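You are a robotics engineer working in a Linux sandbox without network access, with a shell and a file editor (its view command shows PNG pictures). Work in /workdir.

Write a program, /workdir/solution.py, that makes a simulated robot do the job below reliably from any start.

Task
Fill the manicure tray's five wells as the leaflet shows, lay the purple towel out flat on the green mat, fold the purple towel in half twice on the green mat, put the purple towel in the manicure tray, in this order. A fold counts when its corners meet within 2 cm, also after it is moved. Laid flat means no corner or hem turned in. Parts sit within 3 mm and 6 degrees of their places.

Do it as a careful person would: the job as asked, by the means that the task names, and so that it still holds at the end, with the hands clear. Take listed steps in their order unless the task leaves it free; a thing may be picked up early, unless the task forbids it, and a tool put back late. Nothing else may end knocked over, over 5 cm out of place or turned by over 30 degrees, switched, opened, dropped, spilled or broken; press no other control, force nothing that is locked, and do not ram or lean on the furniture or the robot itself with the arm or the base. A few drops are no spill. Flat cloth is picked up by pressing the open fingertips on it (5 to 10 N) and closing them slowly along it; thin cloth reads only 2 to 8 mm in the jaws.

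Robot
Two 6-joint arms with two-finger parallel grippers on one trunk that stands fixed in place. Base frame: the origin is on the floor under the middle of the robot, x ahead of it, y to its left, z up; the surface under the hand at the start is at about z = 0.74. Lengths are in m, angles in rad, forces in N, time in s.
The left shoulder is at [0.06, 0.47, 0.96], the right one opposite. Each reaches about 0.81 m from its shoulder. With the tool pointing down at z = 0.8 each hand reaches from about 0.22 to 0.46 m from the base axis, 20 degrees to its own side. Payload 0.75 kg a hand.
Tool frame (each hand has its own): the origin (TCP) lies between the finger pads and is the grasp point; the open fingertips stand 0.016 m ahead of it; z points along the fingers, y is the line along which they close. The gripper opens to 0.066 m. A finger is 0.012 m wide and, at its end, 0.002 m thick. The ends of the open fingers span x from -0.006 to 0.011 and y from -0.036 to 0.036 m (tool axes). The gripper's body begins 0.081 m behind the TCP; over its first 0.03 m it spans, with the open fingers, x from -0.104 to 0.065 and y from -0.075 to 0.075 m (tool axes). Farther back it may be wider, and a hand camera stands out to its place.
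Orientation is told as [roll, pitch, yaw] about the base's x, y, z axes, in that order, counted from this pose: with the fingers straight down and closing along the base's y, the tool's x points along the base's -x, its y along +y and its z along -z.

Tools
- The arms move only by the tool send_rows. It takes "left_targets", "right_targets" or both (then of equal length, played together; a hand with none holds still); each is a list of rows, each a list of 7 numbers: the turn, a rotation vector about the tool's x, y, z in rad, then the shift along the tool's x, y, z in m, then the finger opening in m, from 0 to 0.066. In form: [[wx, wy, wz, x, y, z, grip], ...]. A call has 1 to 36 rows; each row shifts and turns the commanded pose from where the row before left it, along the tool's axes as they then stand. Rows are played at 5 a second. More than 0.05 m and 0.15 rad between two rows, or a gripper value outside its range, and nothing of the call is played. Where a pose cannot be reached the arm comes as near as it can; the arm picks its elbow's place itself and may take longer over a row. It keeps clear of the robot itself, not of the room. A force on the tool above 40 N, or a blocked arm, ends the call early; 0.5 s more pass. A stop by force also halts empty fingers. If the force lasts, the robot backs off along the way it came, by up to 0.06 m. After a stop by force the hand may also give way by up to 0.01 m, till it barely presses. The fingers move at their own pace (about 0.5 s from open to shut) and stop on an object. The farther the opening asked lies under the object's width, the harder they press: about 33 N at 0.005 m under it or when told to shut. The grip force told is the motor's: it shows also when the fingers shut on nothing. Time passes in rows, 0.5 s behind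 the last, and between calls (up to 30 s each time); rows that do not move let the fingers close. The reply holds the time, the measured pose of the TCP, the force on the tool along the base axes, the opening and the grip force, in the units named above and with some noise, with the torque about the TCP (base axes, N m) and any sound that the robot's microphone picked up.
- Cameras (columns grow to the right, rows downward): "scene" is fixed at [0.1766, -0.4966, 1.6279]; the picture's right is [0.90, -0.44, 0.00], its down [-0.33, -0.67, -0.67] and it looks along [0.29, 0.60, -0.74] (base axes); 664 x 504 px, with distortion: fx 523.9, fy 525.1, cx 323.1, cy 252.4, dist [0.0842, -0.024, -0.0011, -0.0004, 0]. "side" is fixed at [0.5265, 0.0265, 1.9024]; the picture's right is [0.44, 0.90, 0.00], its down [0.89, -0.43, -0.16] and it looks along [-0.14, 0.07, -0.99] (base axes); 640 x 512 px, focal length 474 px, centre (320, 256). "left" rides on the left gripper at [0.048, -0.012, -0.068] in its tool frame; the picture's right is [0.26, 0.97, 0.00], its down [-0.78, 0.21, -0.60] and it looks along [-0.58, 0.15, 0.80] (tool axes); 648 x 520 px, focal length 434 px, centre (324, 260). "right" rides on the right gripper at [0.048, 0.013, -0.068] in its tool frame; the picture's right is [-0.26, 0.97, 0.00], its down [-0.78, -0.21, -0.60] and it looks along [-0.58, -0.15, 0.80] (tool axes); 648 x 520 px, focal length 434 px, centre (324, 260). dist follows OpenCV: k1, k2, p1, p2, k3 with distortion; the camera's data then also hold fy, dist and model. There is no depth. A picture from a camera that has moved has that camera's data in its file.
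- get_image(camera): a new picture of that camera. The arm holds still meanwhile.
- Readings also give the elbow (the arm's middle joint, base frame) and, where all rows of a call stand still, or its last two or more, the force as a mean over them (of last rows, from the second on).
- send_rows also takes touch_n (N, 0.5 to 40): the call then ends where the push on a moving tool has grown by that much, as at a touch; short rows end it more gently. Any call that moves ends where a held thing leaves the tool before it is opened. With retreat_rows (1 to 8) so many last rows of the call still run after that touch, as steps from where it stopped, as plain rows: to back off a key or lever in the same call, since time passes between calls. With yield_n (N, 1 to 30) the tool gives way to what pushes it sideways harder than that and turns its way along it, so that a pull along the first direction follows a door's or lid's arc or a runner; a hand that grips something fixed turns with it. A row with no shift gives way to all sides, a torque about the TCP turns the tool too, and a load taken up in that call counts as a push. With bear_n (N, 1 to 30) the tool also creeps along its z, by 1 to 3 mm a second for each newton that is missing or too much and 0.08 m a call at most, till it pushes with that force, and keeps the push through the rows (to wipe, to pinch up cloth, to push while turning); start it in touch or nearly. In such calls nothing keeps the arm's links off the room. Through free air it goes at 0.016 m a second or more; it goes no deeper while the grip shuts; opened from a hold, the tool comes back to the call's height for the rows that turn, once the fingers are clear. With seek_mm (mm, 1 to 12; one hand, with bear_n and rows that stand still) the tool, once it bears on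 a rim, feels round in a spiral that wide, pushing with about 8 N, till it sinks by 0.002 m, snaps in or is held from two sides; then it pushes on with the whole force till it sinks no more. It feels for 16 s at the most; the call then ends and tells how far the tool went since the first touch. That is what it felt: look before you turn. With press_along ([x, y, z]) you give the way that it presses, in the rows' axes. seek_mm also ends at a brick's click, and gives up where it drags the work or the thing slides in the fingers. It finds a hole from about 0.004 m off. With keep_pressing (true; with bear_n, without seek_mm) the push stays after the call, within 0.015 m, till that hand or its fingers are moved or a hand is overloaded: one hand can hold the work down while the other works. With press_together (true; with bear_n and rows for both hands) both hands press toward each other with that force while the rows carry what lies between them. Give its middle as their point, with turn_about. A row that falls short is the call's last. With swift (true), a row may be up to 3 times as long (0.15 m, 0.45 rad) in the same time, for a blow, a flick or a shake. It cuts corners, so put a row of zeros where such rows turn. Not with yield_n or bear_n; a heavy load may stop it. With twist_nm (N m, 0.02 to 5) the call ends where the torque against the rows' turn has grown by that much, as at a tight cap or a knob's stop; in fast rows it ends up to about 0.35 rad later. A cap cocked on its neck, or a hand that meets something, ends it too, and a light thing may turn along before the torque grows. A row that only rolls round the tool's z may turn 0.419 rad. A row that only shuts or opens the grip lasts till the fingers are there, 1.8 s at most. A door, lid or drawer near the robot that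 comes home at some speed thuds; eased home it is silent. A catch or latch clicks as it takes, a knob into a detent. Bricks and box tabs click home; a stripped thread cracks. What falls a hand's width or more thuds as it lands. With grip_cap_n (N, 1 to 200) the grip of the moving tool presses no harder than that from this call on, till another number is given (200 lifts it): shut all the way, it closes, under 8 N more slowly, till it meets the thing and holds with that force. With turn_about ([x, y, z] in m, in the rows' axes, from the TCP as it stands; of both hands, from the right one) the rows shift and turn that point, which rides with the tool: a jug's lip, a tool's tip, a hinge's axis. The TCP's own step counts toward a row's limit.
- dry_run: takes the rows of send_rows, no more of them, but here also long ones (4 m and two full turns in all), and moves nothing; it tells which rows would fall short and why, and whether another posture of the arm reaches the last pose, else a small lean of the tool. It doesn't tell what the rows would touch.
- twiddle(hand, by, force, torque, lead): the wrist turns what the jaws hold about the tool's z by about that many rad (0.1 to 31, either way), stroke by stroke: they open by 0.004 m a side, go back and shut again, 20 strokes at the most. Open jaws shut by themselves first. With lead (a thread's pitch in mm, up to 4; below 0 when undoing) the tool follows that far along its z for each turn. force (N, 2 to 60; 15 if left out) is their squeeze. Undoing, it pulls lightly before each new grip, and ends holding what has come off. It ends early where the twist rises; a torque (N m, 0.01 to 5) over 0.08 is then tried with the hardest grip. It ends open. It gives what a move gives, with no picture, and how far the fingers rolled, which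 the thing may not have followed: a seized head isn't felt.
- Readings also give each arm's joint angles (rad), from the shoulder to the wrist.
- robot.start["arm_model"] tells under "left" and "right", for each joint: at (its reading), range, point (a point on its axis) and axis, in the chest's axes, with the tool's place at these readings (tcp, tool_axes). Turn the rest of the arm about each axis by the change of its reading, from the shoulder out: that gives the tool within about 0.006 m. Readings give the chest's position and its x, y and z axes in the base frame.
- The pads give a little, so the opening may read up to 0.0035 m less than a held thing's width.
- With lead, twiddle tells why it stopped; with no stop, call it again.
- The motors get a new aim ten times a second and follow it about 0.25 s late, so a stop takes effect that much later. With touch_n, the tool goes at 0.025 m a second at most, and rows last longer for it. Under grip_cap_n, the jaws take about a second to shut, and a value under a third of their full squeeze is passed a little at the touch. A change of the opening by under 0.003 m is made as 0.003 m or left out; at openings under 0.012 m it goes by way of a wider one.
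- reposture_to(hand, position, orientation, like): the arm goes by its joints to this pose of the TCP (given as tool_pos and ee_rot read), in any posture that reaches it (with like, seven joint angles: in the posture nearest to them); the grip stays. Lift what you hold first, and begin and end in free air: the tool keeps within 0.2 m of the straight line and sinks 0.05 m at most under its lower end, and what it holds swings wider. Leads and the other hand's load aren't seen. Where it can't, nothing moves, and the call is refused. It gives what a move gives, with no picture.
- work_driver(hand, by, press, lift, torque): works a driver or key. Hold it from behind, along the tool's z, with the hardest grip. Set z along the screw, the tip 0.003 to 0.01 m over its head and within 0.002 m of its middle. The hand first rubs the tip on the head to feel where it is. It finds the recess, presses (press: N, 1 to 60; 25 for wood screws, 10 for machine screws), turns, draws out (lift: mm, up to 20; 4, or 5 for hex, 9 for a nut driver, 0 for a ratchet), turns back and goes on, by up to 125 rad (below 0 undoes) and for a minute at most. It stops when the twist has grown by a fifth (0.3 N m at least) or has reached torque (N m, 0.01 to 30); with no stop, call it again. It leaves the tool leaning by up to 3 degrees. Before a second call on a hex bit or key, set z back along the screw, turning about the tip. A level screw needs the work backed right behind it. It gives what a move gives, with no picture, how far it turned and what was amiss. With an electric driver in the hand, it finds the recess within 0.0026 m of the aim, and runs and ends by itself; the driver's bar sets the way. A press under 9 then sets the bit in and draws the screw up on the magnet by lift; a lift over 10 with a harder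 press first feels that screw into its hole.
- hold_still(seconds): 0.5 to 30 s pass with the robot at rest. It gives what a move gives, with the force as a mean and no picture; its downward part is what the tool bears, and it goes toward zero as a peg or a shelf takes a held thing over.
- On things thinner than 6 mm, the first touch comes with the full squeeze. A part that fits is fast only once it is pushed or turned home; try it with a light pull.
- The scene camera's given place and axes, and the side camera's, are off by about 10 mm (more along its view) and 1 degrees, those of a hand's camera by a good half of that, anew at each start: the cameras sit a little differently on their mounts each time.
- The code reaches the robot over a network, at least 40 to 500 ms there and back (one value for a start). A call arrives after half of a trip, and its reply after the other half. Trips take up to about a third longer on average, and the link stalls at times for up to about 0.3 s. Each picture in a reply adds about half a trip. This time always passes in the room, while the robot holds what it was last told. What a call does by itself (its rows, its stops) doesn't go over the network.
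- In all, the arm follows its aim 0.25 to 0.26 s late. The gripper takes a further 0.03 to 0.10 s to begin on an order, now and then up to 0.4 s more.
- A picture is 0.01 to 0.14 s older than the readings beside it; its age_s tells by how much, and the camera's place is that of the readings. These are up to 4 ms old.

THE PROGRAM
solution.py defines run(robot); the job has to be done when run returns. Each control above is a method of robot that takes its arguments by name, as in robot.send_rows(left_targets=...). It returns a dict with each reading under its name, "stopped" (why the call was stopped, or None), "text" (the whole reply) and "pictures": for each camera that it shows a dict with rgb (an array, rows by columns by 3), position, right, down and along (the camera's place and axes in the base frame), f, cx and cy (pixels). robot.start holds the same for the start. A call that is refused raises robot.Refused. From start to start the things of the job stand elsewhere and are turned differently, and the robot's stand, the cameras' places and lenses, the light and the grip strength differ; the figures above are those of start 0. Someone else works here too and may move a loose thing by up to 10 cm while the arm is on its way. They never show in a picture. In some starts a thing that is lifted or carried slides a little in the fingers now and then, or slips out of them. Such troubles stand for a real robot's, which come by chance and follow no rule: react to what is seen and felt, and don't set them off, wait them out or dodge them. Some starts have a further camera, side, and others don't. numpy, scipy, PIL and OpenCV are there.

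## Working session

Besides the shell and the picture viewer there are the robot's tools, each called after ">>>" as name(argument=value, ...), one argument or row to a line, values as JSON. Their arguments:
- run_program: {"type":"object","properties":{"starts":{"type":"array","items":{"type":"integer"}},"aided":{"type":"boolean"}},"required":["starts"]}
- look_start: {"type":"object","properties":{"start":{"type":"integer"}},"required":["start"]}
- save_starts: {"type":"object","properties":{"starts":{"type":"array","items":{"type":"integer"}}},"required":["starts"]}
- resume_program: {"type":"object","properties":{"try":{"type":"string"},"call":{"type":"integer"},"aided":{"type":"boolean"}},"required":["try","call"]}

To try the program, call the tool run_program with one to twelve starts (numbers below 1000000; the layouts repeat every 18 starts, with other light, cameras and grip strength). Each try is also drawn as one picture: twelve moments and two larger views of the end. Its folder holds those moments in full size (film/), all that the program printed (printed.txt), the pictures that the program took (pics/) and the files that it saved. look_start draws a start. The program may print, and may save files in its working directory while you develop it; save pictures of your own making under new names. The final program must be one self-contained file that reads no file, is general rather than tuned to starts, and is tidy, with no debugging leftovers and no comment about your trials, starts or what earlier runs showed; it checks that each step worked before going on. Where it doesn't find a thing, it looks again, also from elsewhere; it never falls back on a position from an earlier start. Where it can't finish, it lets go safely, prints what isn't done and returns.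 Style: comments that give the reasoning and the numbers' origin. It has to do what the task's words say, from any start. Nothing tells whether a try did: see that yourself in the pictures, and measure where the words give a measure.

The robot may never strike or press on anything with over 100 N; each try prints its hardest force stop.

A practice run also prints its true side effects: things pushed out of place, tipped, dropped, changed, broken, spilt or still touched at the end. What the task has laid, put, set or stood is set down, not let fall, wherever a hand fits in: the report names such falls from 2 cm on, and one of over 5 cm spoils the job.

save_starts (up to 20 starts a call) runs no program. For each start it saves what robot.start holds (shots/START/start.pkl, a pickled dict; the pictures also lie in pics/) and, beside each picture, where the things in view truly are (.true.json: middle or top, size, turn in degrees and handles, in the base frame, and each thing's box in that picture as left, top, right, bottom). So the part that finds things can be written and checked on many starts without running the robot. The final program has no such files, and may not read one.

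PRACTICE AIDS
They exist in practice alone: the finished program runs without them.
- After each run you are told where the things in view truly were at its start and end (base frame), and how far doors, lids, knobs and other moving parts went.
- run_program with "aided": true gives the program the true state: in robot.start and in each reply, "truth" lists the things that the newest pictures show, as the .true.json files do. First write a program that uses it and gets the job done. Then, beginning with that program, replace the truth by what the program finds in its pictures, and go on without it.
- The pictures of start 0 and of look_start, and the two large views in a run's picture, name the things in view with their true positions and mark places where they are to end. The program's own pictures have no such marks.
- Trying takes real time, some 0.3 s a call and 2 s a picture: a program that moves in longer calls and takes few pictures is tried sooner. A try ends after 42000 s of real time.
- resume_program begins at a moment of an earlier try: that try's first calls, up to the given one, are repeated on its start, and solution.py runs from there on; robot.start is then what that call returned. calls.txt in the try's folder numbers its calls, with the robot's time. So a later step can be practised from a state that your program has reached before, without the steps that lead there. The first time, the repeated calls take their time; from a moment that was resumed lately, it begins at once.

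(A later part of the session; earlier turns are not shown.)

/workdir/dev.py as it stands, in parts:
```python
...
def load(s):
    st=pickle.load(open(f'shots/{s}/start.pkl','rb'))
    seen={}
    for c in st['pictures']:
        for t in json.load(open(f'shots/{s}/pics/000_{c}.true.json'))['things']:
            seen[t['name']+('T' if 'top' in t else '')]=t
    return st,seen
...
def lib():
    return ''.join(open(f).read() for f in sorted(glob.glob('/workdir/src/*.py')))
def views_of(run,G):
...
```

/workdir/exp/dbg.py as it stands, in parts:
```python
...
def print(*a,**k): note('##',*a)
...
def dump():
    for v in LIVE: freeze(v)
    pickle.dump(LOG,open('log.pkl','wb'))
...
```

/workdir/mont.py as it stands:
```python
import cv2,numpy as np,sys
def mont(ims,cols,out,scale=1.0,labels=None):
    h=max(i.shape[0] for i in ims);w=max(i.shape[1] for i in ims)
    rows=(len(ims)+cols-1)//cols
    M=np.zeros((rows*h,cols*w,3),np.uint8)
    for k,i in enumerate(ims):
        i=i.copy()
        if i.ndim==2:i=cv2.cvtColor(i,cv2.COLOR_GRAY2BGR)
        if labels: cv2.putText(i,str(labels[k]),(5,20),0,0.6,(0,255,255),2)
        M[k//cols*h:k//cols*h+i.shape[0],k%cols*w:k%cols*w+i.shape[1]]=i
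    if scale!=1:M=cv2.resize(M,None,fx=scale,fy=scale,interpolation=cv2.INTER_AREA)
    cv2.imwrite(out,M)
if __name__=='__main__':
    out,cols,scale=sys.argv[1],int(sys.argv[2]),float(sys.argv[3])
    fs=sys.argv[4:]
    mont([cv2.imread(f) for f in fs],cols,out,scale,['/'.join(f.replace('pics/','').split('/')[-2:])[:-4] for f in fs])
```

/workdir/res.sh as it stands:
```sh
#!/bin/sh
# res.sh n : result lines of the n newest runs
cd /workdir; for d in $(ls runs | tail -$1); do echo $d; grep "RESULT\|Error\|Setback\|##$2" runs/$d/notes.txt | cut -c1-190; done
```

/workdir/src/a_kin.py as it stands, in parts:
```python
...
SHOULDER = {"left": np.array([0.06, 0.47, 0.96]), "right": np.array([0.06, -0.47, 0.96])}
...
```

>>> run_program(
  starts=[18,19,20,27,31,33,24],
  aided=true,
)

```text
start 18: the program ran to its end; ended at 1425 s after 644 calls; force stops 0; side effects: none; picture: runs/043_start18/film.png
truly, at the start (base frame, m): manicure tray middle [0.509, 0.556, 0.751], turned 1.0 degrees; red polish bottle middle [0.284, 0.594, 0.775], turned -90.0 degrees; remover bottle middle [0.324, 0.476, 0.789], turned 83.0 degrees; cuticle cream jar middle [0.293, 0.659, 0.76], turned -99.0 degrees; pink polish bottle middle [0.36, -0.203, 0.775], turned -47.0 degrees; nail buffer block middle [0.399, -0.117, 0.785], turned -106.0 degrees; purple towel middle [0.526, -0.167, 0.762], its own corners [[0.409, -0.086, 0.764], [0.471, -0.21, 0.743], [0.602, -0.267, 0.743], [0.54, -0.022, 0.747]], 29% lying open; green mat top [0.461, 0.17, 0.743], turned 90.0 degrees; manicure tray top [0.478, 0.555, 0.746], turned 91.0 degrees
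truly, at the end (base frame, m): manicure tray middle [0.507, 0.556, 0.751], turned 1.0 degrees; red polish bottle middle [0.612, 0.503, 0.783], turned -87.0 degrees; remover bottle middle [0.608, 0.658, 0.797], turned -90.0 degrees; cuticle cream jar middle [0.611, 0.555, 0.768], turned -142.0 degrees; pink polish bottle middle [0.613, 0.455, 0.783], turned -96.0 degrees; nail buffer block middle [0.609, 0.608, 0.793], turned 91.0 degrees; purple towel middle [0.465, 0.153, 0.746], its own corners [[0.619, -0.036, 0.746], [0.604, 0.351, 0.758], [0.314, 0.349, 0.746], [0.323, -0.048, 0.747]], 100% lying open; green mat top [0.461, 0.17, 0.743], turned 90.0 degrees; manicure tray top [0.476, 0.555, 0.746], turned 91.0 degrees; manicure tray leaflet middle [0.781, 0.071, 0.873], turned -92.0 degrees; white round bead middle [0.456, -0.44, 0.753], turned -90.0 degrees; gold flat bead middle [0.506, -0.44, 0.75], turned -90.0 degrees
.run()
    ~~~~~^^
  File "solution.py", line 2119, in run
    raise Failure("the towel could not be folded and put in the tray")
<run_path>.Failure: the towel could not be folded and put in the tray

[644 1425s v193] end real 2528 cpu 83 MB 322

start 19: the program ran to its end; ended at 1669 s after 806 calls; force stops 1, the hardest at 40 N; side effects: none; picture: runs/043_start19/film.png
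truly, at the start (base frame, m): manicure tray middle [0.589, 0.523, 0.751], turned -87.0 degrees; red polish bottle middle [0.311, 0.205, 0.775], turned -32.0 degrees; remover bottle middle [0.377, 0.581, 0.789], turned -172.0 degrees; cuticle cream jar middle [0.407, 0.425, 0.76], turned -20.0 degrees; pink polish bottle middle [0.452, -0.171, 0.775], turned -108.0 degrees; nail buffer block middle [0.334, -0.275, 0.785], turned -67.0 degrees; purple towel middle [0.592, -0.272, 0.762], its own corners [[0.569, -0.169, 0.743], [0.538, -0.306, 0.743], [0.638, -0.395, 0.743], [0.665, -0.134, 0.743]], 29% lying open; green mat top [0.511, 0.12, 0.743], turned 90.0 degrees; manicure tray top [0.587, 0.554, 0.746], turned 3.0 degrees
truly, at the end (base frame, m): manicure tray middle [0.592, 0.52, 0.751], turned -89.0 degrees; red polish bottle middle [0.537, 0.417, 0.783], turned 178.0 degrees; remover bottle middle [0.692, 0.419, 0.797], turned 179.0 degrees; cuticle cream jar middle [0.59, 0.418, 0.768], turned -34.0 degrees; pink polish bottle middle [0.49, 0.417, 0.783], turned -176.0 degrees; nail buffer block middle [0.643, 0.417, 0.793], turned -89.0 degrees; purple towel middle [0.58, 0.562, 0.758], its own corners [[0.485, 0.633, 0.749], [0.493, 0.634, 0.769], [0.484, 0.633, 0.76], [0.48, 0.635, 0.753]], 27% lying open; green mat top [0.511, 0.12, 0.743], turned 90.0 degrees; manicure tray top [0.591, 0.552, 0.746], turned 1.0 degrees; purple round bead middle [0.456, -0.54, 0.753], turned -90.0 degrees; white round bead middle [0.506, -0.49, 0.753], turned -90.0 degrees; gold flat bead middle [0.556, -0.49, 0.75], turned -90.0 degrees
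[806 1669s v244] end real 3787 cpu 106 MB 340

start 20: the program ran to its end; ended at 745 s after 407 calls; force stops 0; side effects: none; picture: runs/043_start20/film.png
truly, at the start (base frame, m): manicure tray middle [0.6, 0.459, 0.751], turned 2.0 degrees; red polish bottle middle [0.36, 0.207, 0.775], turned -31.0 degrees; remover bottle middle [0.385, 0.361, 0.789], turned 8.0 degrees; cuticle cream jar middle [0.405, 0.465, 0.76], turned -149.0 degrees; pink polish bottle middle [0.385, -0.377, 0.775], turned -110.0 degrees; nail buffer block middle [0.378, -0.27, 0.785], turned 90.0 degrees; purple towel middle [0.584, -0.3, 0.762], its own corners [[0.534, -0.203, 0.743], [0.549, -0.337, 0.742], [0.652, -0.415, 0.743], [0.621, -0.148, 0.747]], 28% lying open; green mat top [0.561, 0.07, 0.743], turned 90.0 degrees; manicure tray top [0.568, 0.458, 0.746], turned 92.0 degrees
truly, at the end (base frame, m): manicure tray middle [0.596, 0.46, 0.751], turned 3.0 degrees; red polish bottle middle [0.36, 0.207, 0.775], turned -31.0 degrees; remover bottle middle [0.694, 0.565, 0.797], turned -91.0 degrees; cuticle cream jar middle [0.467, 0.154, 0.763], turned 169.0 degrees; pink polish bottle middle [0.385, -0.377, 0.775], turned -110.0 degrees; nail buffer block middle [0.696, 0.515, 0.793], turned 3.0 degrees; purple towel middle [0.584, -0.3, 0.762], its own corners [[0.534, -0.203, 0.743], [0.549, -0.337, 0.742], [0.652, -0.415, 0.743], [0.621, -0.148, 0.747]], 28% lying open; green mat top [0.561, 0.07, 0.743], turned 90.0 degrees; manicure tray top [0.564, 0.458, 0.746], turned 93.0 degrees; purple round bead middle [0.506, -0.59, 0.753], turned -90.0 degrees; white round bead middle [0.556, -0.54, 0.753], turned -90.0 degrees; black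 round bead middle [0.556, -0.59, 0.753], turned -90.0 degrees; gold flat bead middle [0.606, -0.54, 0.75], turned -90.0 degrees; manicure tray leaflet middle [0.9, 0.128, 0.873], turned -95.0 degrees; red round bead middle [0.606, -0.59, 0.753], turned -90.0 degrees
at(part)
    ~~~~~~~~~^^^^^^
  File "solution.py", line 1445, in seat
    raise Failure(f"the {part.name} could not be put in its well")
<run_path>.Failure: the cream jar could not be put in its well

[407 745s v137] end real 678 cpu 54 MB 312

start 27: the program ran to its end; ended at 1242 s after 648 calls; force stops 1, the hardest at 40 N; side effects: none; picture: runs/043_start27/film.png
truly, at the start (base frame, m): manicure tray middle [0.643, 0.477, 0.751], turned 88.0 degrees; red polish bottle middle [0.306, 0.2, 0.775], turned 3.0 degrees; remover bottle middle [0.329, 0.36, 0.789], turned 120.0 degrees; cuticle cream jar middle [0.427, 0.437, 0.76], turned -6.0 degrees; pink polish bottle middle [0.309, -0.164, 0.775], turned -20.0 degrees; nail buffer block middle [0.462, -0.227, 0.785], turned 54.0 degrees; purple towel middle [0.57, -0.345, 0.762], its own corners [[0.508, -0.251, 0.743], [0.527, -0.393, 0.743], [0.651, -0.448, 0.743], [0.59, -0.195, 0.743]], 29% lying open; green mat top [0.511, 0.07, 0.743], turned 90.0 degrees; manicure tray top [0.642, 0.446, 0.746], turned 178.0 degrees
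truly, at the end (base frame, m): manicure tray middle [0.643, 0.476, 0.751], turned 88.0 degrees; red polish bottle middle [0.702, 0.577, 0.783], turned -4.0 degrees; remover bottle middle [0.546, 0.583, 0.797], turned -2.0 degrees; cuticle cream jar middle [0.65, 0.579, 0.768], turned -114.0 degrees; pink polish bottle middle [0.75, 0.576, 0.783], turned -1.0 degrees; nail buffer block middle [0.597, 0.581, 0.793], turned 177.0 degrees; purple towel middle [0.622, 0.449, 0.76], its own corners [[0.529, 0.533, 0.749], [0.546, 0.503, 0.781], [0.517, 0.488, 0.773], [0.527, 0.534, 0.755]], 28% lying open; manicure tray top [0.642, 0.445, 0.746], turned 178.0 degrees; white round bead middle [0.506, -0.54, 0.753], turned -90.0 degrees; purple round bead middle [0.456, -0.59, 0.753], turned -90.0 degrees; black round bead middle [0.506, -0.59, 0.753], turned -90.0 degrees; gold flat bead middle [0.556, -0.54, 0.75], turned -90.0 degrees; red round bead middle [0.556, -0.59, 0.753], turned -90.0 degrees; charm pin middle [0.526, -0.69, 0.813], turned -90.0 degrees
[648 1242s v199] end real 2440 cpu 90 MB 310

start 31: the program ran to its end; ended at 1621 s after 788 calls; force stops 0; side effects: none; picture: runs/043_start31/film.png
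truly, at the start (base frame, m): manicure tray middle [0.521, 0.48, 0.751], turned -82.0 degrees; red polish bottle middle [0.27, 0.36, 0.775], turned 84.0 degrees; remover bottle middle [0.325, 0.565, 0.789], turned 120.0 degrees; cuticle cream jar middle [0.282, 0.463, 0.76], turned 67.0 degrees; pink polish bottle middle [0.278, -0.228, 0.775], turned 115.0 degrees; nail buffer block middle [0.346, -0.292, 0.785], turned 177.0 degrees; purple towel middle [0.545, -0.335, 0.763], its own corners [[0.472, -0.248, 0.743], [0.511, -0.378, 0.742], [0.634, -0.431, 0.743], [0.551, -0.276, 0.775]], 26% lying open; green mat top [0.461, 0.07, 0.743], turned 90.0 degrees; manicure tray top [0.516, 0.511, 0.746], turned 8.0 degrees
truly, at the end (base frame, m): manicure tray middle [0.519, 0.48, 0.751], turned -82.0 degrees; red polish bottle middle [0.477, 0.371, 0.783], turned -173.0 degrees; remover bottle middle [0.631, 0.391, 0.797], turned -173.0 degrees; cuticle cream jar middle [0.525, 0.377, 0.775], turned 76.0 degrees; pink polish bottle middle [0.43, 0.364, 0.783], turned -172.0 degrees; nail buffer block middle [0.583, 0.384, 0.793], turned 8.0 degrees; purple towel middle [0.516, 0.544, 0.763], its own corners [[0.389, 0.586, 0.767], [0.407, 0.598, 0.765], [0.499, 0.431, 0.749], [0.401, 0.591, 0.783]], 28% lying open; green mat top [0.461, 0.07, 0.743], turned 90.0 degrees; manicure tray top [0.515, 0.511, 0.746], turned 8.0 degrees; white round bead middle [0.456, -0.54, 0.753], turned -90.0 degrees; purple round bead middle [0.406, -0.59, 0.753], turned -90.0 degrees; gold flat bead middle [0.506, -0.54, 0.75], turned -90.0 degrees; black round bead middle [0.456, -0.59, 0.753], turned -90.0 degrees; red round bead middle [0.506, -0.59, 0.753], turned -90.0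 degrees; charm pin middle [0.476, -0.69, 0.813], turned -90.0 degrees
[788 1620s v242] end real 3248 cpu 114 MB 345

start 33: the program ran to its end; ended at 1448 s after 706 calls; force stops 2, the hardest at 40 N; side effects: none; picture: runs/043_start33/film.png
truly, at the start (base frame, m): manicure tray middle [0.522, 0.474, 0.751], turned 172.0 degrees; red polish bottle middle [0.322, 0.372, 0.775], turned -60.0 degrees; remover bottle middle [0.291, 0.452, 0.789], turned -9.0 degrees; cuticle cream jar middle [0.322, 0.545, 0.76], turned -109.0 degrees; pink polish bottle middle [0.326, -0.284, 0.775], turned 171.0 degrees; nail buffer block middle [0.392, -0.31, 0.785], turned -172.0 degrees; purple towel middle [0.491, -0.272, 0.761], its own corners [[0.459, -0.168, 0.743], [0.411, -0.281, 0.743], [0.554, -0.377, 0.743], [0.524, -0.224, 0.775]], 28% lying open; green mat top [0.461, 0.07, 0.743], turned 90.0 degrees; manicure tray top [0.553, 0.469, 0.746], turned -98.0 degrees
truly, at the end (base frame, m): manicure tray middle [0.522, 0.474, 0.751], turned 172.0 degrees; red polish bottle middle [0.429, 0.544, 0.783], turned 81.0 degrees; remover bottle middle [0.406, 0.389, 0.797], turned 82.0 degrees; cuticle cream jar middle [0.421, 0.491, 0.768], turned 153.0 degrees; pink polish bottle middle [0.436, 0.59, 0.783], turned 83.0 degrees; nail buffer block middle [0.414, 0.439, 0.793], turned -8.0 degrees; purple towel middle [0.433, 0.087, 0.766], its own corners [[0.485, 0.018, 0.746], [0.505, 0.079, 0.759], [0.51, 0.088, 0.746], [0.326, -0.038, 0.746]], 26% lying open; green mat top [0.461, 0.07, 0.743], turned 90.0 degrees; manicure tray top [0.553, 0.469, 0.746], turned -98.0 degrees; white round bead middle [0.456, -0.54, 0.753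], turned -90.0 degrees; purple round bead middle [0.406, -0.59, 0.753], turned -90.0 degrees; gold flat bead middle [0.506, -0.54, 0.75], turned -90.0 degrees; black round bead middle [0.456, -0.59, 0.753], turned -90.0 degrees; red round bead middle [0.506, -0.59, 0.753], turned -90.0 degrees; charm pin middle [0.476, -0.69, 0.813], turned -90.0 degrees
.run()
    ~~~~~^^
  File "solution.py", line 2119, in run
    raise Failure("the towel could not be folded and put in the tray")
<run_path>.Failure: the towel could not be folded and put in the tray

[706 1448s v217] end real 2949 cpu 94 MB 327

start 24: the program ran to its end; ended at 1047 s after 544 calls; force stops 2, the hardest at 45 N; side effects: none; picture: runs/043_start24/film.png
truly, at the start (base frame, m): manicure tray middle [0.542, 0.469, 0.751], turned -6.0 degrees; red polish bottle middle [0.256, 0.12, 0.775], turned -103.0 degrees; remover bottle middle [0.283, 0.452, 0.789], turned 62.0 degrees; cuticle cream jar middle [0.313, 0.575, 0.76], turned 128.0 degrees; pink polish bottle middle [0.38, -0.342, 0.775], turned -55.0 degrees; nail buffer block middle [0.339, -0.242, 0.785], turned 118.0 degrees; purple towel middle [0.555, -0.341, 0.762], its own corners [[0.488, -0.229, 0.743], [0.509, -0.388, 0.743], [0.622, -0.448, 0.743], [0.632, -0.204, 0.743]], 29% lying open; green mat top [0.461, 0.07, 0.743], turned 90.0 degrees; manicure tray top [0.511, 0.472, 0.746], turned 84.0 degrees
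truly, at the end (base frame, m): manicure tray middle [0.541, 0.467, 0.751], turned -5.0 degrees; red polish bottle middle [0.639, 0.403, 0.783], turned -98.0 degrees; remover bottle middle [0.652, 0.558, 0.797], turned -97.0 degrees; cuticle cream jar middle [0.643, 0.456, 0.768], turned 48.0 degrees; pink polish bottle middle [0.635, 0.356, 0.783], turned -100.0 degrees; nail buffer block middle [0.648, 0.508, 0.793], turned 85.0 degrees; purple towel middle [0.494, 0.468, 0.758], its own corners [[0.42, 0.373, 0.751], [0.427, 0.367, 0.76], [0.43, 0.375, 0.77], [0.418, 0.384, 0.749]], 26% lying open; green mat top [0.461, 0.07, 0.743], turned 90.0 degrees; manicure tray top [0.509, 0.47, 0.746], turned 85.0 degrees; white round bead middle [0.456, -0.54, 0.753], turned -90.0 degrees; purple round bead middle [0.406, -0.59, 0.753], turned -90.0 degrees; gold flat bead middle [0.506, -0.54, 0.75], turned -90.0 degrees; black round bead middle [0.456, -0.59, 0.753], turned -90.0 degrees; red round bead middle [0.506, -0.59, 0.753], turned -90.0 degrees; charm pin middle [0.476, -0.69, 0.813], turned -90.0 degrees
.run()
    ~~~~~^^
  File "solution.py", line 2119, in run
    raise Failure("the towel could not be folded and put in the tray")
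<run_path>.Failure: the towel could not be folded and put in the tray

[544 1047s v169] end real 1893 cpu 82 MB 304
```

```bash
cd /workdir; ./res.sh 7 | cut -c1-170 | uniq -f3
```

```text
043_start18
[273 540s v102] RESULT aside 0.028
[380 818s v134] RESULT fold1 A 8,-1 B 14,1 | 7,-1,6 -1,0,17 -1,393,6 13,394,6 | 141,5 143,387 -2,396 turn -1
[409 894s v141] RESULT fold2 A 9,-2 B 17,11 B-A 10,5 SPREAD 25 | 7,-1,6 -2,1,15 4,-1,27 21,11,29 | 142,-1 147,194 -5,200 turn -1
[437 962s v148] RESULT even A 10,1 B 9,15 B-A 8,1 SPREAD 19 | 6,3,6 -4,2,13 5,-4,21 14,11,28 | 146,2 146,190 0,188 turn -4
[462 1029s v153] RESULT stow A 15,5 B 3,13 B-A 0,3 SPREAD 16 | 2,-4,9 -13,-9,12 -7,-10,19 -3,3,32 | turn 1
[462 1029s v153] RESULT aside 0.042
[587 1341s v185] ## towel: the move was stopped: stopped in row 3 (right hand): the arm was blocked; the commanded pose is now the measured one
[636 1413s v193] ## towel: the towel is not in the fingers
043_start19
[266 438s v100] RESULT aside 0.042
[377 685s v134] RESULT fold1 A 4,1 B 5,3 | 4,2,6 0,0,16 -5,393,11 -1,397,6 | 137,10 141,395 -4,394 turn -1
[412 777s v143] RESULT fold2 A 4,1 B 2,17 B-A 4,-1 SPREAD 17 | 2,11,6 -2,10,16 3,1,21 5,18,27 | 146,9 147,201 -1,202 turn 0
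[441 839s v150] RESULT even A 16,6 B -2,16 B-A -3,-5 SPREAD 19 | 16,7,7 0,1,25 6,-9,33 4,7,38 | 150,-6 148,189 1,192 turn -1
[468 908s v156] RESULT stow A 1,11 B -5,14 B-A 1,-5 SPREAD 17 | -3,-4,9 -3,-15,17 1,-22,28 -5,-7,30 | turn -87
[468 908s v156] RESULT aside 0.028
[477 929s v158] ## towel: the move was stopped: stopped in row 5 (left hand): the force on the tool passed its limit at 40 N (the readings are from after the stop); the c
[715 1456s v222] RESULT fold1 A 4,0 B 7,2 | 4,0,6 0,0,11 -8,394,12 -1,396,7 | 134,10 140,390 -7,396 turn -0
[748 1532s v231] RESULT fold2 A 4,0 B 2,13 B-A -2,12 SPREAD 18 | 3,-2,6 -1,-2,11 -2,3,22 1,16,25 | 139,-5 143,188 -4,196 turn 2
[776 1594s v238] RESULT even A 2,3 B -4,12 B-A -2,6 SPREAD 13 | 3,2,6 0,-1,11 1,0,20 -2,12,25 | 149,-4 149,193 0,196 turn 1
[806 1669s v244] RESULT stow A 2,5 B -1,9 B-A 1,6 SPREAD 13 | -8,-5,9 -10,-10,13 -8,-6,20 -9,3,29 | turn -89
043_start20
[224 387s v90] ## cream jar: it has shifted in the fingers
[249 442s v95] ## cream jar: it is no longer where it was
043_start24
[266 429s v100] RESULT aside 0.028
[318 541s v114] ## towel: the towel is not in the fingers
[414 754s v140] RESULT fold1 A 6,2 B 10,5 | 4,0,6 -2,-2,13 3,392,9 13,397,6 | 132,3 129,387 4,394 turn 0
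[451 838s v149] RESULT fold2 A 5,2 B 2,17 B-A 6,3 SPREAD 17 | 2,4,6 -3,2,13 5,-3,20 7,14,30 | 137,2 144,195 -7,197 turn -1
[479 898s v156] RESULT even A 0,5 B -2,10 B-A 10,-5 SPREAD 17 | -1,13,6 -1,8,11 10,0,16 8,11,28 | 156,3 152,195 4,201 turn 9
[510 981s v163] RESULT stow A -3,11 B 0,7 B-A 9,-7 SPREAD 19 | -10,7,9 -7,-3,10 0,-9,20 1,-2,31 | turn -5
[510 981s v163] RESULT aside 0.042
[521 1005s v166] ## towel: the move was stopped: stopped in row 5 (left hand): the force on the tool passed its limit at 42 N (the readings are from after the stop); the 
[538 1038s v169] ## towel: the move was stopped: stopped in row 5 (left hand): the force on the tool passed its limit at 45 N (the readings are from after the stop); the 
043_start27
[270 420s v101] RESULT aside 0.042
[374 651s v131] RESULT fold1 A 5,3 B 10,3 | 5,3,6 0,0,13 -7,395,10 3,398,6 | 123,6 129,392 -6,396 turn 0
[405 716s v138] RESULT fold2 A 5,1 B 7,20 B-A 8,-5 SPREAD 21 | 3,15,6 -2,15,12 5,0,17 12,20,30 | 149,7 150,202 -1,207 turn 4
[430 772s v143] RESULT even A 2,6 B 1,14 B-A 13,-2 SPREAD 16 | 2,12,6 0,6,10 13,0,15 14,14,30 | 155,3 151,199 4,201 turn 9
[461 848s v150] RESULT stow A 7,9 B -4,11 B-A 5,-9 SPREAD 19 | 6,4,9 -1,-5,12 9,-15,14 5,-4,32 | turn -91
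[461 848s v150] RESULT aside 0.028
[517 981s v163] ## towel: the move was stopped: stopped in row 6 (left hand): the force on the tool passed its limit at 40 N (the readings are from after the stop); the c
[562 1060s v179] RESULT fold1 A 6,-5 B 2,-5 | 7,-1,6 1,4,10 3,399,11 5,394,6 | 143,2 139,395 3,400 turn 0
[592 1121s v186] RESULT fold2 A 7,-5 B 2,28 B-A 28,6 SPREAD 37 | 7,0,6 0,5,9 31,-5,26 32,23,30 | 146,5 151,202 -5,195 turn -2
[620 1177s v193] RESULT even A 1,4 B -11,28 B-A 44,-1 SPREAD 51 | 0,-1,6 -2,-5,10 48,-17,18 37,10,28 | 177,24 162,190 16,192 turn 4
[648 1242s v199] RESULT stow A 1,2 B -16,28 B-A 38,5 SPREAD 47 | -9,-17,9 -10,-19,15 36,-27,33 20,1,41 | turn -91
043_start31
[312 527s v116] RESULT aside 0.042
[382 683s v134] ## towel: the towel is not in the fingers
[482 909s v164] RESULT fold1 A 12,0 B 5,0 | 11,-1,6 -1,-1,12 2,394,17 7,394,6 | 148,7 145,393 3,396 turn 1
[516 990s v173] RESULT fold2 A 11,-2 B 4,19 B-A 6,2 SPREAD 19 | 9,10,6 -2,11,11 8,3,15 12,21,24 | 153,5 152,199 1,204 turn 3
[541 1051s v178] RESULT even A 159,77 B -2,10 B-A -66,-43 SPREAD 177 | 157,91,6 -2,13,6 12,3,6 10,14,23 | 141,29 131,221 10,208 turn 3
[569 1122s v184] RESULT stow A 123,70 B -4,15 B-A -51,-44 SPREAD 142 | 129,61,9 5,-9,9 18,-25,26 14,-10,33 | turn -83
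[569 1122s v184] RESULT aside 0.028
[599 1190s v192] ## towel: the move was stopped: stopped in row 5 (right hand): the held thing left the tool; the commanded pose is now the measured one
[700 1404s v222] RESULT fold1 A 11,-1 B 8,2 | 11,0,6 0,0,8 -5,395,14 3,398,6 | 137,4 142,398 -5,398 turn -1
[735 1490s v231] RESULT fold2 A 11,0 B 9,17 B-A 6,7 SPREAD 23 | 9,-1,6 -2,-1,9 5,-2,28 15,15,29 | 146,-2 148,194 -2,198 turn 1
[760 1550s v236] RESULT even A 138,113 B -5,12 B-A -58,-56 SPREAD 178 | 130,121,6 -7,8,6 6,2,12 1,14,21 | 85,202 160,221 -75,159 turn -11
[788 1620s v242] RESULT stow A 178,69 B -3,13 B-A -81,-48 SPREAD 191 | 152,74,9 -26,5,25 -16,-15,27 -20,-2,43 | turn -83
043_start33
[267 449s v101] RESULT aside 0.028
[393 739s v137] RESULT fold1 A 8,-1 B 9,-2 | 8,-1,6 0,0,13 -4,396,10 5,394,6 | 131,4 133,390 -2,396 turn 1
[427 820s v146] RESULT fold2 A 8,0 B 2,17 B-A 1,2 SPREAD 17 | 7,8,6 -1,8,13 3,2,23 5,19,29 | 131,11 142,203 -11,202 turn 0
[455 881s v153] RESULT even A 14,0 B 2,16 B-A -5,4 SPREAD 16 | 15,1,6 1,2,11 3,-3,25 4,13,35 | 146,0 146,192 0,190 turn 9
[482 949s v159] RESULT stow A 5,3 B 1,11 B-A 1,1 SPREAD 11 | -5,-1,9 -10,-4,14 -7,-8,24 -6,4,31 | turn -8
[482 949s v159] RESULT aside 0.042
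[614 1240s v197] RESULT fold1 A 7,-2 B 4,0 | 7,-2,6 0,0,11 -5,395,11 -1,395,6 | 128,9 134,393 -6,394 turn 0
[647 1319s v206] RESULT fold2 A 7,-3 B 8,28 B-A 34,3 SPREAD 44 | 6,0,6 -1,3,11 33,-10,23 41,18,34 | 127,12 138,205 -11,193 turn -2
[675 1381s v213] RESULT even A 20,169 B 6,-8 B-A -38,133 SPREAD 224 | 136,175,6 116,7,6 85,228,6 91,220,19 | 106,-18 107,277 -1,218 turn -64
[681 1397s v213] ## towel: the move was stopped: stopped in row 18 (left hand): the force on the tool passed its limit at 40 N (the readings are from after the stop); the
[700 1437s v217] ## towel: the move was stopped: stopped in row 6 (right hand): the force on the tool passed its limit at 40 N (the readings are from after the stop); the
```

```bash
cd /workdir && grep -h "final" runs/043_start{18,31}/notes.txt | cut -c1-120; grep -n "pink" -A12 runs/043_start18/notes.txt | head -40 | cut -c1-170 | grep -v "expect\|footp"; echo; grep "cream" -A9 runs/043_start20/notes.txt | grep -v expect | head -50 | cut -c1-170
```

```text
[462 1029s v153] final remover bottle err [-0.8 -0.1  0.5] yaw 1 tilt 0/0
[462 1029s v153] final nail buffer err [-0.6 -0.6 -0.1] yaw 0 tilt 0/0
[462 1029s v153] final cream jar err [-1.2 -0.1  0. ] yaw 53 tilt 0/0
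[462 1029s v153] final red polish err [-0.9 -1.1  0. ] yaw -2 tilt 0/0
[462 1029s v153] final pink polish err [-0.8 -0.1  0. ] yaw 7 tilt 0/0
[569 1122s v184] final remover bottle err [0.1 1.1 0.5] yaw 1 tilt 0/0
[569 1122s v184] final nail buffer err [-1.9  1.4 -0.1] yaw -0 tilt 0/0
[569 1122s v184] final cream jar err [ 4.   1.5 -7. ] yaw 113 tilt 0/24
[569 1122s v184] final red polish err [-0.5  0.4  0. ] yaw -0 tilt 0/0
[569 1122s v184] final pink polish err [-0.1  1.2  0. ] yaw -0 tilt 0/0
[788 1620s v242] final remover bottle err [0.6 0.5 0.5] yaw 1 tilt 0/0
[788 1620s v242] final nail buffer err [-1.4  0.8 -0.1] yaw -0 tilt 0/0
[788 1620s v242] final cream jar err [ 4.5  0.8 -7. ] yaw 112 tilt 0/24
[788 1620s v242] final red polish err [-0.  -0.3  0. ] yaw 1 tilt 0/0
[788 1620s v242] final pink polish err [0.4 0.5 0. ] yaw -0 tilt 0/0
48:[212 419s v84] locate pink polish [ 358.  -205.   738.8] [0.98] err [ 0.2 -0.1 -1.2] yaw 0 tilt 0/0
49-[212 419s v84] plan right lean 0.4 [340.  80. 743.]
52-[222 440s v86] plan right lean 0.4 [340.  80. 743.]
53-[228 453s v88] hold [0.98] w 13.6 [26.2  0.4 57.5] miss [ 0.2  2.  -3.7 -0.1  0.9 -0.7] err [ 0.1 -0.8 -1.7] yaw 1 tilt 0/0
54-[230 458s v88] release miss [-2.2 -0.3  1.5 -0.1 -0.8 -2.3] tray [509.4 553.7  16.5]
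55:[238 474s v90] locate pink polish [339.9  81.6 742.5] [0.99] err [-0.3 -0.5 -0.5] yaw -0 tilt 0/0
56-[238 474s v90] plan left lean 0.0 [613.8 452.2 748. ]
59-[248 492s v92] plan left lean 0.0 [613.8 452.2 748. ]
60-[255 506s v94] hold [1.0] w 13.9 [ 1.4 -0.1 56.9] miss [-0.   1.6 -0.6 -0.4  1.8 -0.7] err [-0.2  0.2 -0.6] yaw 3 tilt 1/0
61-[258 509s v96] hold [0.99] w 13.9 [ 2.1 -0.1 57.9] miss [3.9 1.5 4.4 1.1 0.8 0.8] err [-0.8  0.5 -0.7] yaw 4 tilt 0/0
62-[263 519s v98] hold [0.98] w 13.9 [ 1.3 -0.4 57.1] miss [ 2.2 -2.1  8.1 -1.  -1.4 -2.4] err [ 0.  -0.  -0.8] yaw 6 tilt 1/1
63-[263 519s v98] release miss [ 2.2 -2.1  8.1 -1.  -1.4 -2.4] tray [508.5 553.2  17.1]
64:[271 540s v100] locate pink polish [613.9 452.  747.4] [0.99] err [-0.1  0.1 -0.6] yaw 7 tilt 0/0
65-[273 540s v102] RESULT aside 0.028
67-[276 549s v104] flat? False [ 494.2 -278.1] [ 694.7 -214.6] [537.  -26.3] [397.2 -87.3] [ 9.5 90.   4.  21.1]
68-[276 549s v104] CKPT open_out
69-[281 565s v104]    down r w44.4 nip[544 -37   6] miss[ -1  -4 -13] 
70-[282 569s v104]    shut r w3.5 nip[549 -45   6] miss[  2 -17 -13] 
71-[283 572s v104]    up r w3.2 nip[544 -64  30] miss[ 5  1 19] 
72-[291 584s v108] hang right L 0.481 nip [352.5 -28.2 538.7] 328,23,283 373,-32,56 382,-40,157 363,-25,541 open 0.13 top 541
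74-[300 609s v110]    down l w36.8 nip[368  31   2] miss[ 0  1 -8] 
75-[301 612s v110]    shut l w3.8 nip[364  18   2] miss[-7 -2 -8] 
76-[302 614s v110]    up l w3.5 nip[354  24  29] miss[ 3 -7 19] 
--
157:[462 1029s v153] final pink polish err [-0.8 -0.1  0. ] yaw 7 tilt 0/0
158-[462 1029s v153] RESULT aside 0.042
161-[466 1037s v155] flat? False [389.9 445.9] [538.2 442.2] [565.1 634.4] [415.3 644.5] [ 4.2  6.4  6.7 10.7]
162-[466 1037s v155] CKPT open_out
163-[471 1050s v155]    down l w43.5 nip[407 456  12] miss[-3 -3 -8] 
164-[472 1054s v155]    shut l w8.1 nip[421 468  11] miss[-1  2 -7] 
165-[473 1056s v155]    up l w7.5 nip[416 470  45] miss[ 4 -1  9] 
166-[481 1069s v159] hang left L 0.271 nip [347.3  26.6 532.6] 422,25,284 340,43,546 350,34,542 347,26,534 open 0.11 top 550

[189 331s v78] locate cream jar [404.2 467.7 741.4] [0.72] err [0.6 0.1 1.4] yaw -121 tilt 0/0
[189 331s v78] plan left lean -0.55 [700.4 465.  748. ]
[199 346s v80] plan left lean -0.55 [700.4 465.  748. ]
[206 360s v82] hold [0.74] w 43.2 [-21.9   0.9  37.5] miss [ 2.9 -3.6  6.   0.2  3.9  1.5] err [-2.  -3.1 -3.1] yaw -125 tilt 9/2
[209 363s v84] hold [0.69] w 43.2 [-21.4   0.8  37.4] miss [ -2.9 -31.4  -0.6   4.9  -1.3  20.2] err [-1.6 -3.1 -4. ] yaw -124 tilt 2/11
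[217 378s v86] hold [0.67] w 43.2 [-19.7   0.1  34.5] miss [ -0.4  11.8  -3.   -2.1  -0.4 -10.6] err [-1.6 -2.1  1. ] yaw -125 tilt 1/13
[220 381s v88] hold [0.7] w 43.2 [-19.    0.   34.6] miss [ 2.2 -3.4 -2.6  1.5 -1.1  1.2] err [-1.4 -1.3  0.1] yaw -125 tilt 1/12
[224 387s v90] hold [0.69] w 43.2 [-8.2  0.3 48. ] miss [-11.3   6.4   7.2  -1.5   0.8  -5.6] err [ 5.6  5.9 -5.1] yaw -124 tilt 26/4
[224 387s v90] ## cream jar: it has shifted in the fingers
[227 393s v90] plan left lean -0.2 [460. 160. 743.]
[234 412s v92] hold [0.5] w 43.2 [-18.1   0.1  36.1] miss [ 4.9  2.5  0.6 -1.4  1.7 -2.8] err [-0.1 -0.3  0.2] yaw -126 tilt 23/20
[236 417s v92] release miss [169.6 204.8   8.5  -3.4   0.9  -6.5] tray [596.6 463.2  47.1]
[241 428s v92] !! send_rows None {'left hand out of reach, approached as far as the arm can': 'row 3 (row 3: joint 2, 5 at its end (1 is at the shoulder); short by 0.003 
[246 434s v94] locate cream jar [466.3 157.1 744.1] [0.62] err [-0.3  0.3  1.1] yaw -125 tilt 0/0
[246 434s v94] plan left lean -0.55 [697.9 464.4 748. ]
[249 442s v95] ## cream jar: it is no longer where it was
[257 455s v97] locate cream jar [466.4 157.3 744.4] [0.81] err [-0.2  0.5  1.4] yaw -125 tilt 0/0
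[257 455s v97] plan left lean -0.55 [697.3 465.6 748. ]
[260 463s v98] ## cream jar: it is no longer where it was
[268 476s v100] locate cream jar [466.2 157.3 744.5] [0.78] err [-0.4  0.5  1.5] yaw -125 tilt 0/0
[268 476s v100] plan left lean -0.55 [697.1 465.8 748. ]
[271 484s v101] ## cream jar: it is no longer where it was
[279 498s v103] locate cream jar [466.1 157.4 744.8] [0.79] err [-0.4  0.6  1.8] yaw -125 tilt 0/0
[279 498s v103] plan left lean -0.55 [697.  465.8 748. ]
[282 505s v104] ## cream jar: it is no longer where it was
[290 519s v106] locate cream jar [466.2 157.3 744.5] [0.77] err [-0.3  0.4  1.5] yaw -125 tilt 0/0
[290 519s v106] plan left lean -0.55 [697.  465.8 748. ]
[293 527s v107] ## cream jar: it is no longer where it was
[301 540s v109] locate cream jar [466.2 157.4 744.6] [0.8] err [-0.3  0.5  1.6] yaw -125 tilt 0/0
[301 540s v109] plan left lean -0.55 [696.9 465.8 748. ]
[304 547s v110] ## cream jar: it is no longer where it was
[312 561s v112] locate cream jar [466.1 157.4 744.7] [0.79] err [-0.4  0.5  1.7] yaw -125 tilt 0/0
[312 561s v112] plan left lean -0.55 [696.8 465.9 748. ]
[315 568s v113] ## cream jar: it is no longer where it was
[323 582s v115] locate cream jar [466.  157.5 744.8] [0.81] err [-0.5  0.6  1.8] yaw -125 tilt 0/0
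[323 582s v115] plan left lean -0.55 [696.7 465.8 748. ]
[326 589s v116] ## cream jar: it is no longer where it was
[334 603s v118] locate cream jar [466.2 157.5 744.6] [0.77] err [-0.3  0.6  1.6] yaw -125 tilt 0/0
[334 603s v118] plan left lean -0.55 [696.8 465.9 748. ]
[337 610s v119] ## cream jar: it is no longer where it was
[345 624s v121] locate cream jar [466.1 157.4 744.6] [0.82] err [-0.4  0.5  1.6] yaw -125 tilt 0/0
[345 624s v121] plan left lean -0.55 [696.8 465.9 748. ]
[348 632s v122] ## cream jar: it is no longer where it was
[356 645s v124] locate cream jar [466.1 157.4 744.8] [0.79] err [-0.4  0.5  1.8] yaw -125 tilt 0/0
[356 645s v124] plan left lean -0.55 [696.8 465.8 748. ]
[359 653s v125] ## cream jar: it is no longer where it was
[367 667s v127] locate cream jar [466.1 157.4 744.6] [0.79] err [-0.4  0.5  1.6] yaw -125 tilt 0/0
[367 667s v127] plan left lean -0.55 [696.8 465.8 748. ]
[370 674s v128] ## cream jar: it is no longer where it was
[378 688s v130] locate cream jar [466.2 157.5 744.5] [0.81] err [-0.2  0.6  1.5] yaw -125 tilt 0/0
```

```bash
cd /workdir && grep "locate cream" -A9 runs/043_start31/notes.txt | grep -v expect | head -24 | cut -c1-170; python3 - <<'EOF'
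import pickle
L=pickle.load(open('runs/043_start31/log.pkl','rb'))
p=None
for i,e in enumerate(L):
    t=e['truth'].get('cuticle cream jar')
    if t and (t['centre'],t['tilt'])!=p and i>85: p=(t['centre'],t['tilt']);print(i,e['n'],p)
EOF
python3 show.py 5 0.5 043_20 76 78 79 80 81 82 83 90 94 97
```

```text
[161 269s v65] locate cream jar [283.7 457.3 740.9] [0.69] err [0.6 0.8 0.9] yaw 23 tilt 0/0
[161 269s v65] plan left lean 0.0 [533.2 370.5 748. ]
[171 284s v67] plan left lean 0.0 [533.2 370.5 748. ]
[178 296s v69] hold [0.83] w 43.7 [ 2.  -0.  36.1] miss [ 2.2  0.4 -2.  -0.5 -0.6  0.5] err [ 0.5 -0.3  0.5] yaw 23 tilt 1/0
[181 298s v71] hold [0.76] w 43.7 [ 1.5 -0.1 36.4] miss [ 0.8  0.4  1.7  0.5  0.7 -1.3] err [ 0.2 -0.1  0. ] yaw 23 tilt 0/2
[185 303s v73] hold [0.94] w 43.7 [14.7  0.  63.2] miss [-1.5 10.5 -2.  -1.3  0.3 -3.9] err [ -8.5  -0.9 -27.5] yaw 23 tilt 8/0
[190 309s v75] hold [0.45] w 43.7 [26.5 -0.3 73.1] miss [-0.9  1.9  5.  -0.2  0.3 -1.1] err [ -9.   -0.9 -40.5] yaw 23 tilt 16/8
[193 312s v77] hold [0.0] w 43.7 [25.3  0.3 75.7] miss [ -4.8 -29.1  -7.8   1.1  -0.7  13.5] err [  4.    0.6 -43.6] yaw 21 tilt 1/23
--
[206 338s v81] locate cream jar [529.4 372.5 748. ] [0.55] err [ 3.6  3.1 -7. ] yaw 23 tilt 0/24
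[212 349s v84] locate red polish [271.2 353.5 738.4] [0.94] err [ 0.2 -0.1 -1.6] yaw 0 tilt 0/0
[212 349s v84] plan left lean 0.0 [477.9 362.9 748. ]
[222 366s v86] plan left lean 0.0 [477.9 362.9 748. ]
[229 379s v88] hold [0.82] w 14.2 [ 2.8  0.5 58.7] miss [ 3.4  4.2  2.2 -0.2  1.3 -1.1] err [ 1.3 -0.3  0.4] yaw 0 tilt 1/1
[232 381s v90] hold [0.9] w 14.2 [ 3.8 -0.3 56.4] miss [ 3.9 -5.2 -3.8 -1.3 -1.5  0.3] err [ 0.1 -0.6 -0. ] yaw 1 tilt 1/1
[236 386s v92] hold [0.84] w 14.2 [ 4.2  0.6 56.6] miss [ 1.7  0.8 -3.6 -1.   0.4 -3.5] err [-0.2  0.  -0.7] yaw -0 tilt 1/0
[236 386s v92] release miss [ 1.7  0.8 -3.6 -1.   0.4 -3.5] tray [  520.8   472.3 -1444. ]
86 228 ([0.525, 0.377, 0.775], 24)
```

View /workdir/v/m.png

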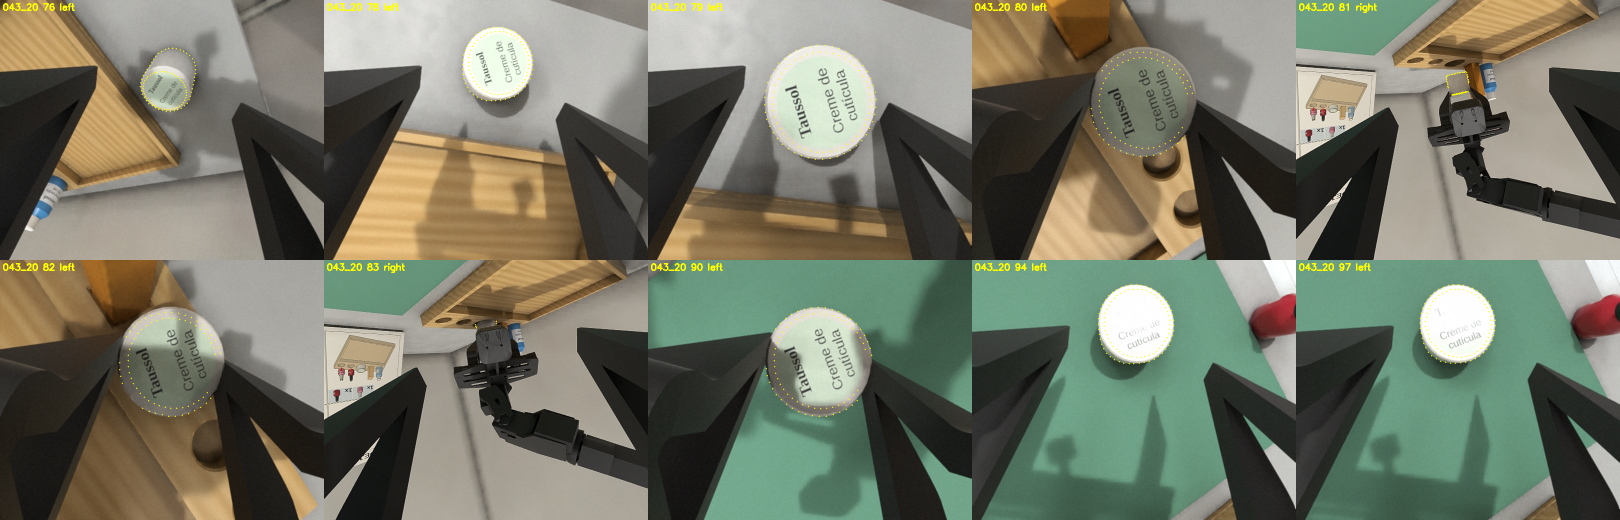

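```bash
cd /workdir && ls exp; ls -d runs/*/log.pkl | cut -d/ -f2 | cut -d_ -f1 | uniq -c | awk '$1>1{printf "%s:%s ",$2,$1}'; cat > exp/hold.py <<'EOF'
from dev import *
import sys
G={};exec(lib(),G);globals().update({k:v for k,v in G.items() if k[:2]!='__'})
np.set_printoptions(precision=1,suppress=True,linewidth=200);cv2.setNumThreads(1)
NM=['remover bottle','nail buffer block','cuticle cream jar','red polish bottle','pink polish bottle']
D=[]
for run in sorted(os.listdir('runs')):
    if not os.path.exists(f'runs/{run}/log.pkl') or run<'009': continue
    V=views_of(run,G);L=V.log;last=-9
    for i in range(len(L)-1):
        e,f=L[i],L[i+1]
        if 'fit' in e and len(e['fit'])>6 and 'fit' in f and e['cam']=='left' and f['cam']=='right' and min(t[2] for t in e['tools'].values())<.055 and 'pose' in e and NM[e['fit'][0]] in e['truth']:
            side=min(SHOULDER,key=lambda k:e['tools'][k][2])
            D.append(dict(run=run,i=i,side=side,first=i>last+2,L=[e,f]));last=i
pickle.dump(D,open('holds.pkl','wb'));print(len(D),sum(d['first'] for d in D))
EOF
python3 - < exp/hold.py; ls -la holds.pkl
```

```text
base.py
cal1.pkl
cal1.py
cal2.py
col.py
dbg.py
e1.py
e10.py
e2.py
e3.py
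e4.py
e5.py
e6.py
e7.py
e8.py
e9.py
fing.pkl
fing.py
fing2.py
go.py
grip.py
lag.py
mock.py
poses2.pkl
poses6.pkl
prof.py
r1.py
r2.py
rect.py
rect2.npy
rect6.npy
t1.py
t2.py
t3.py
t4.py
t5.py
t6.py
t7.py
t8.py
w.py
wall.py
003:4 007:3 008:5 010:6 015:7 043:7 401 140
-rw-r--r-- 1 agent agent 388127680 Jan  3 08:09 holds.pkl
```

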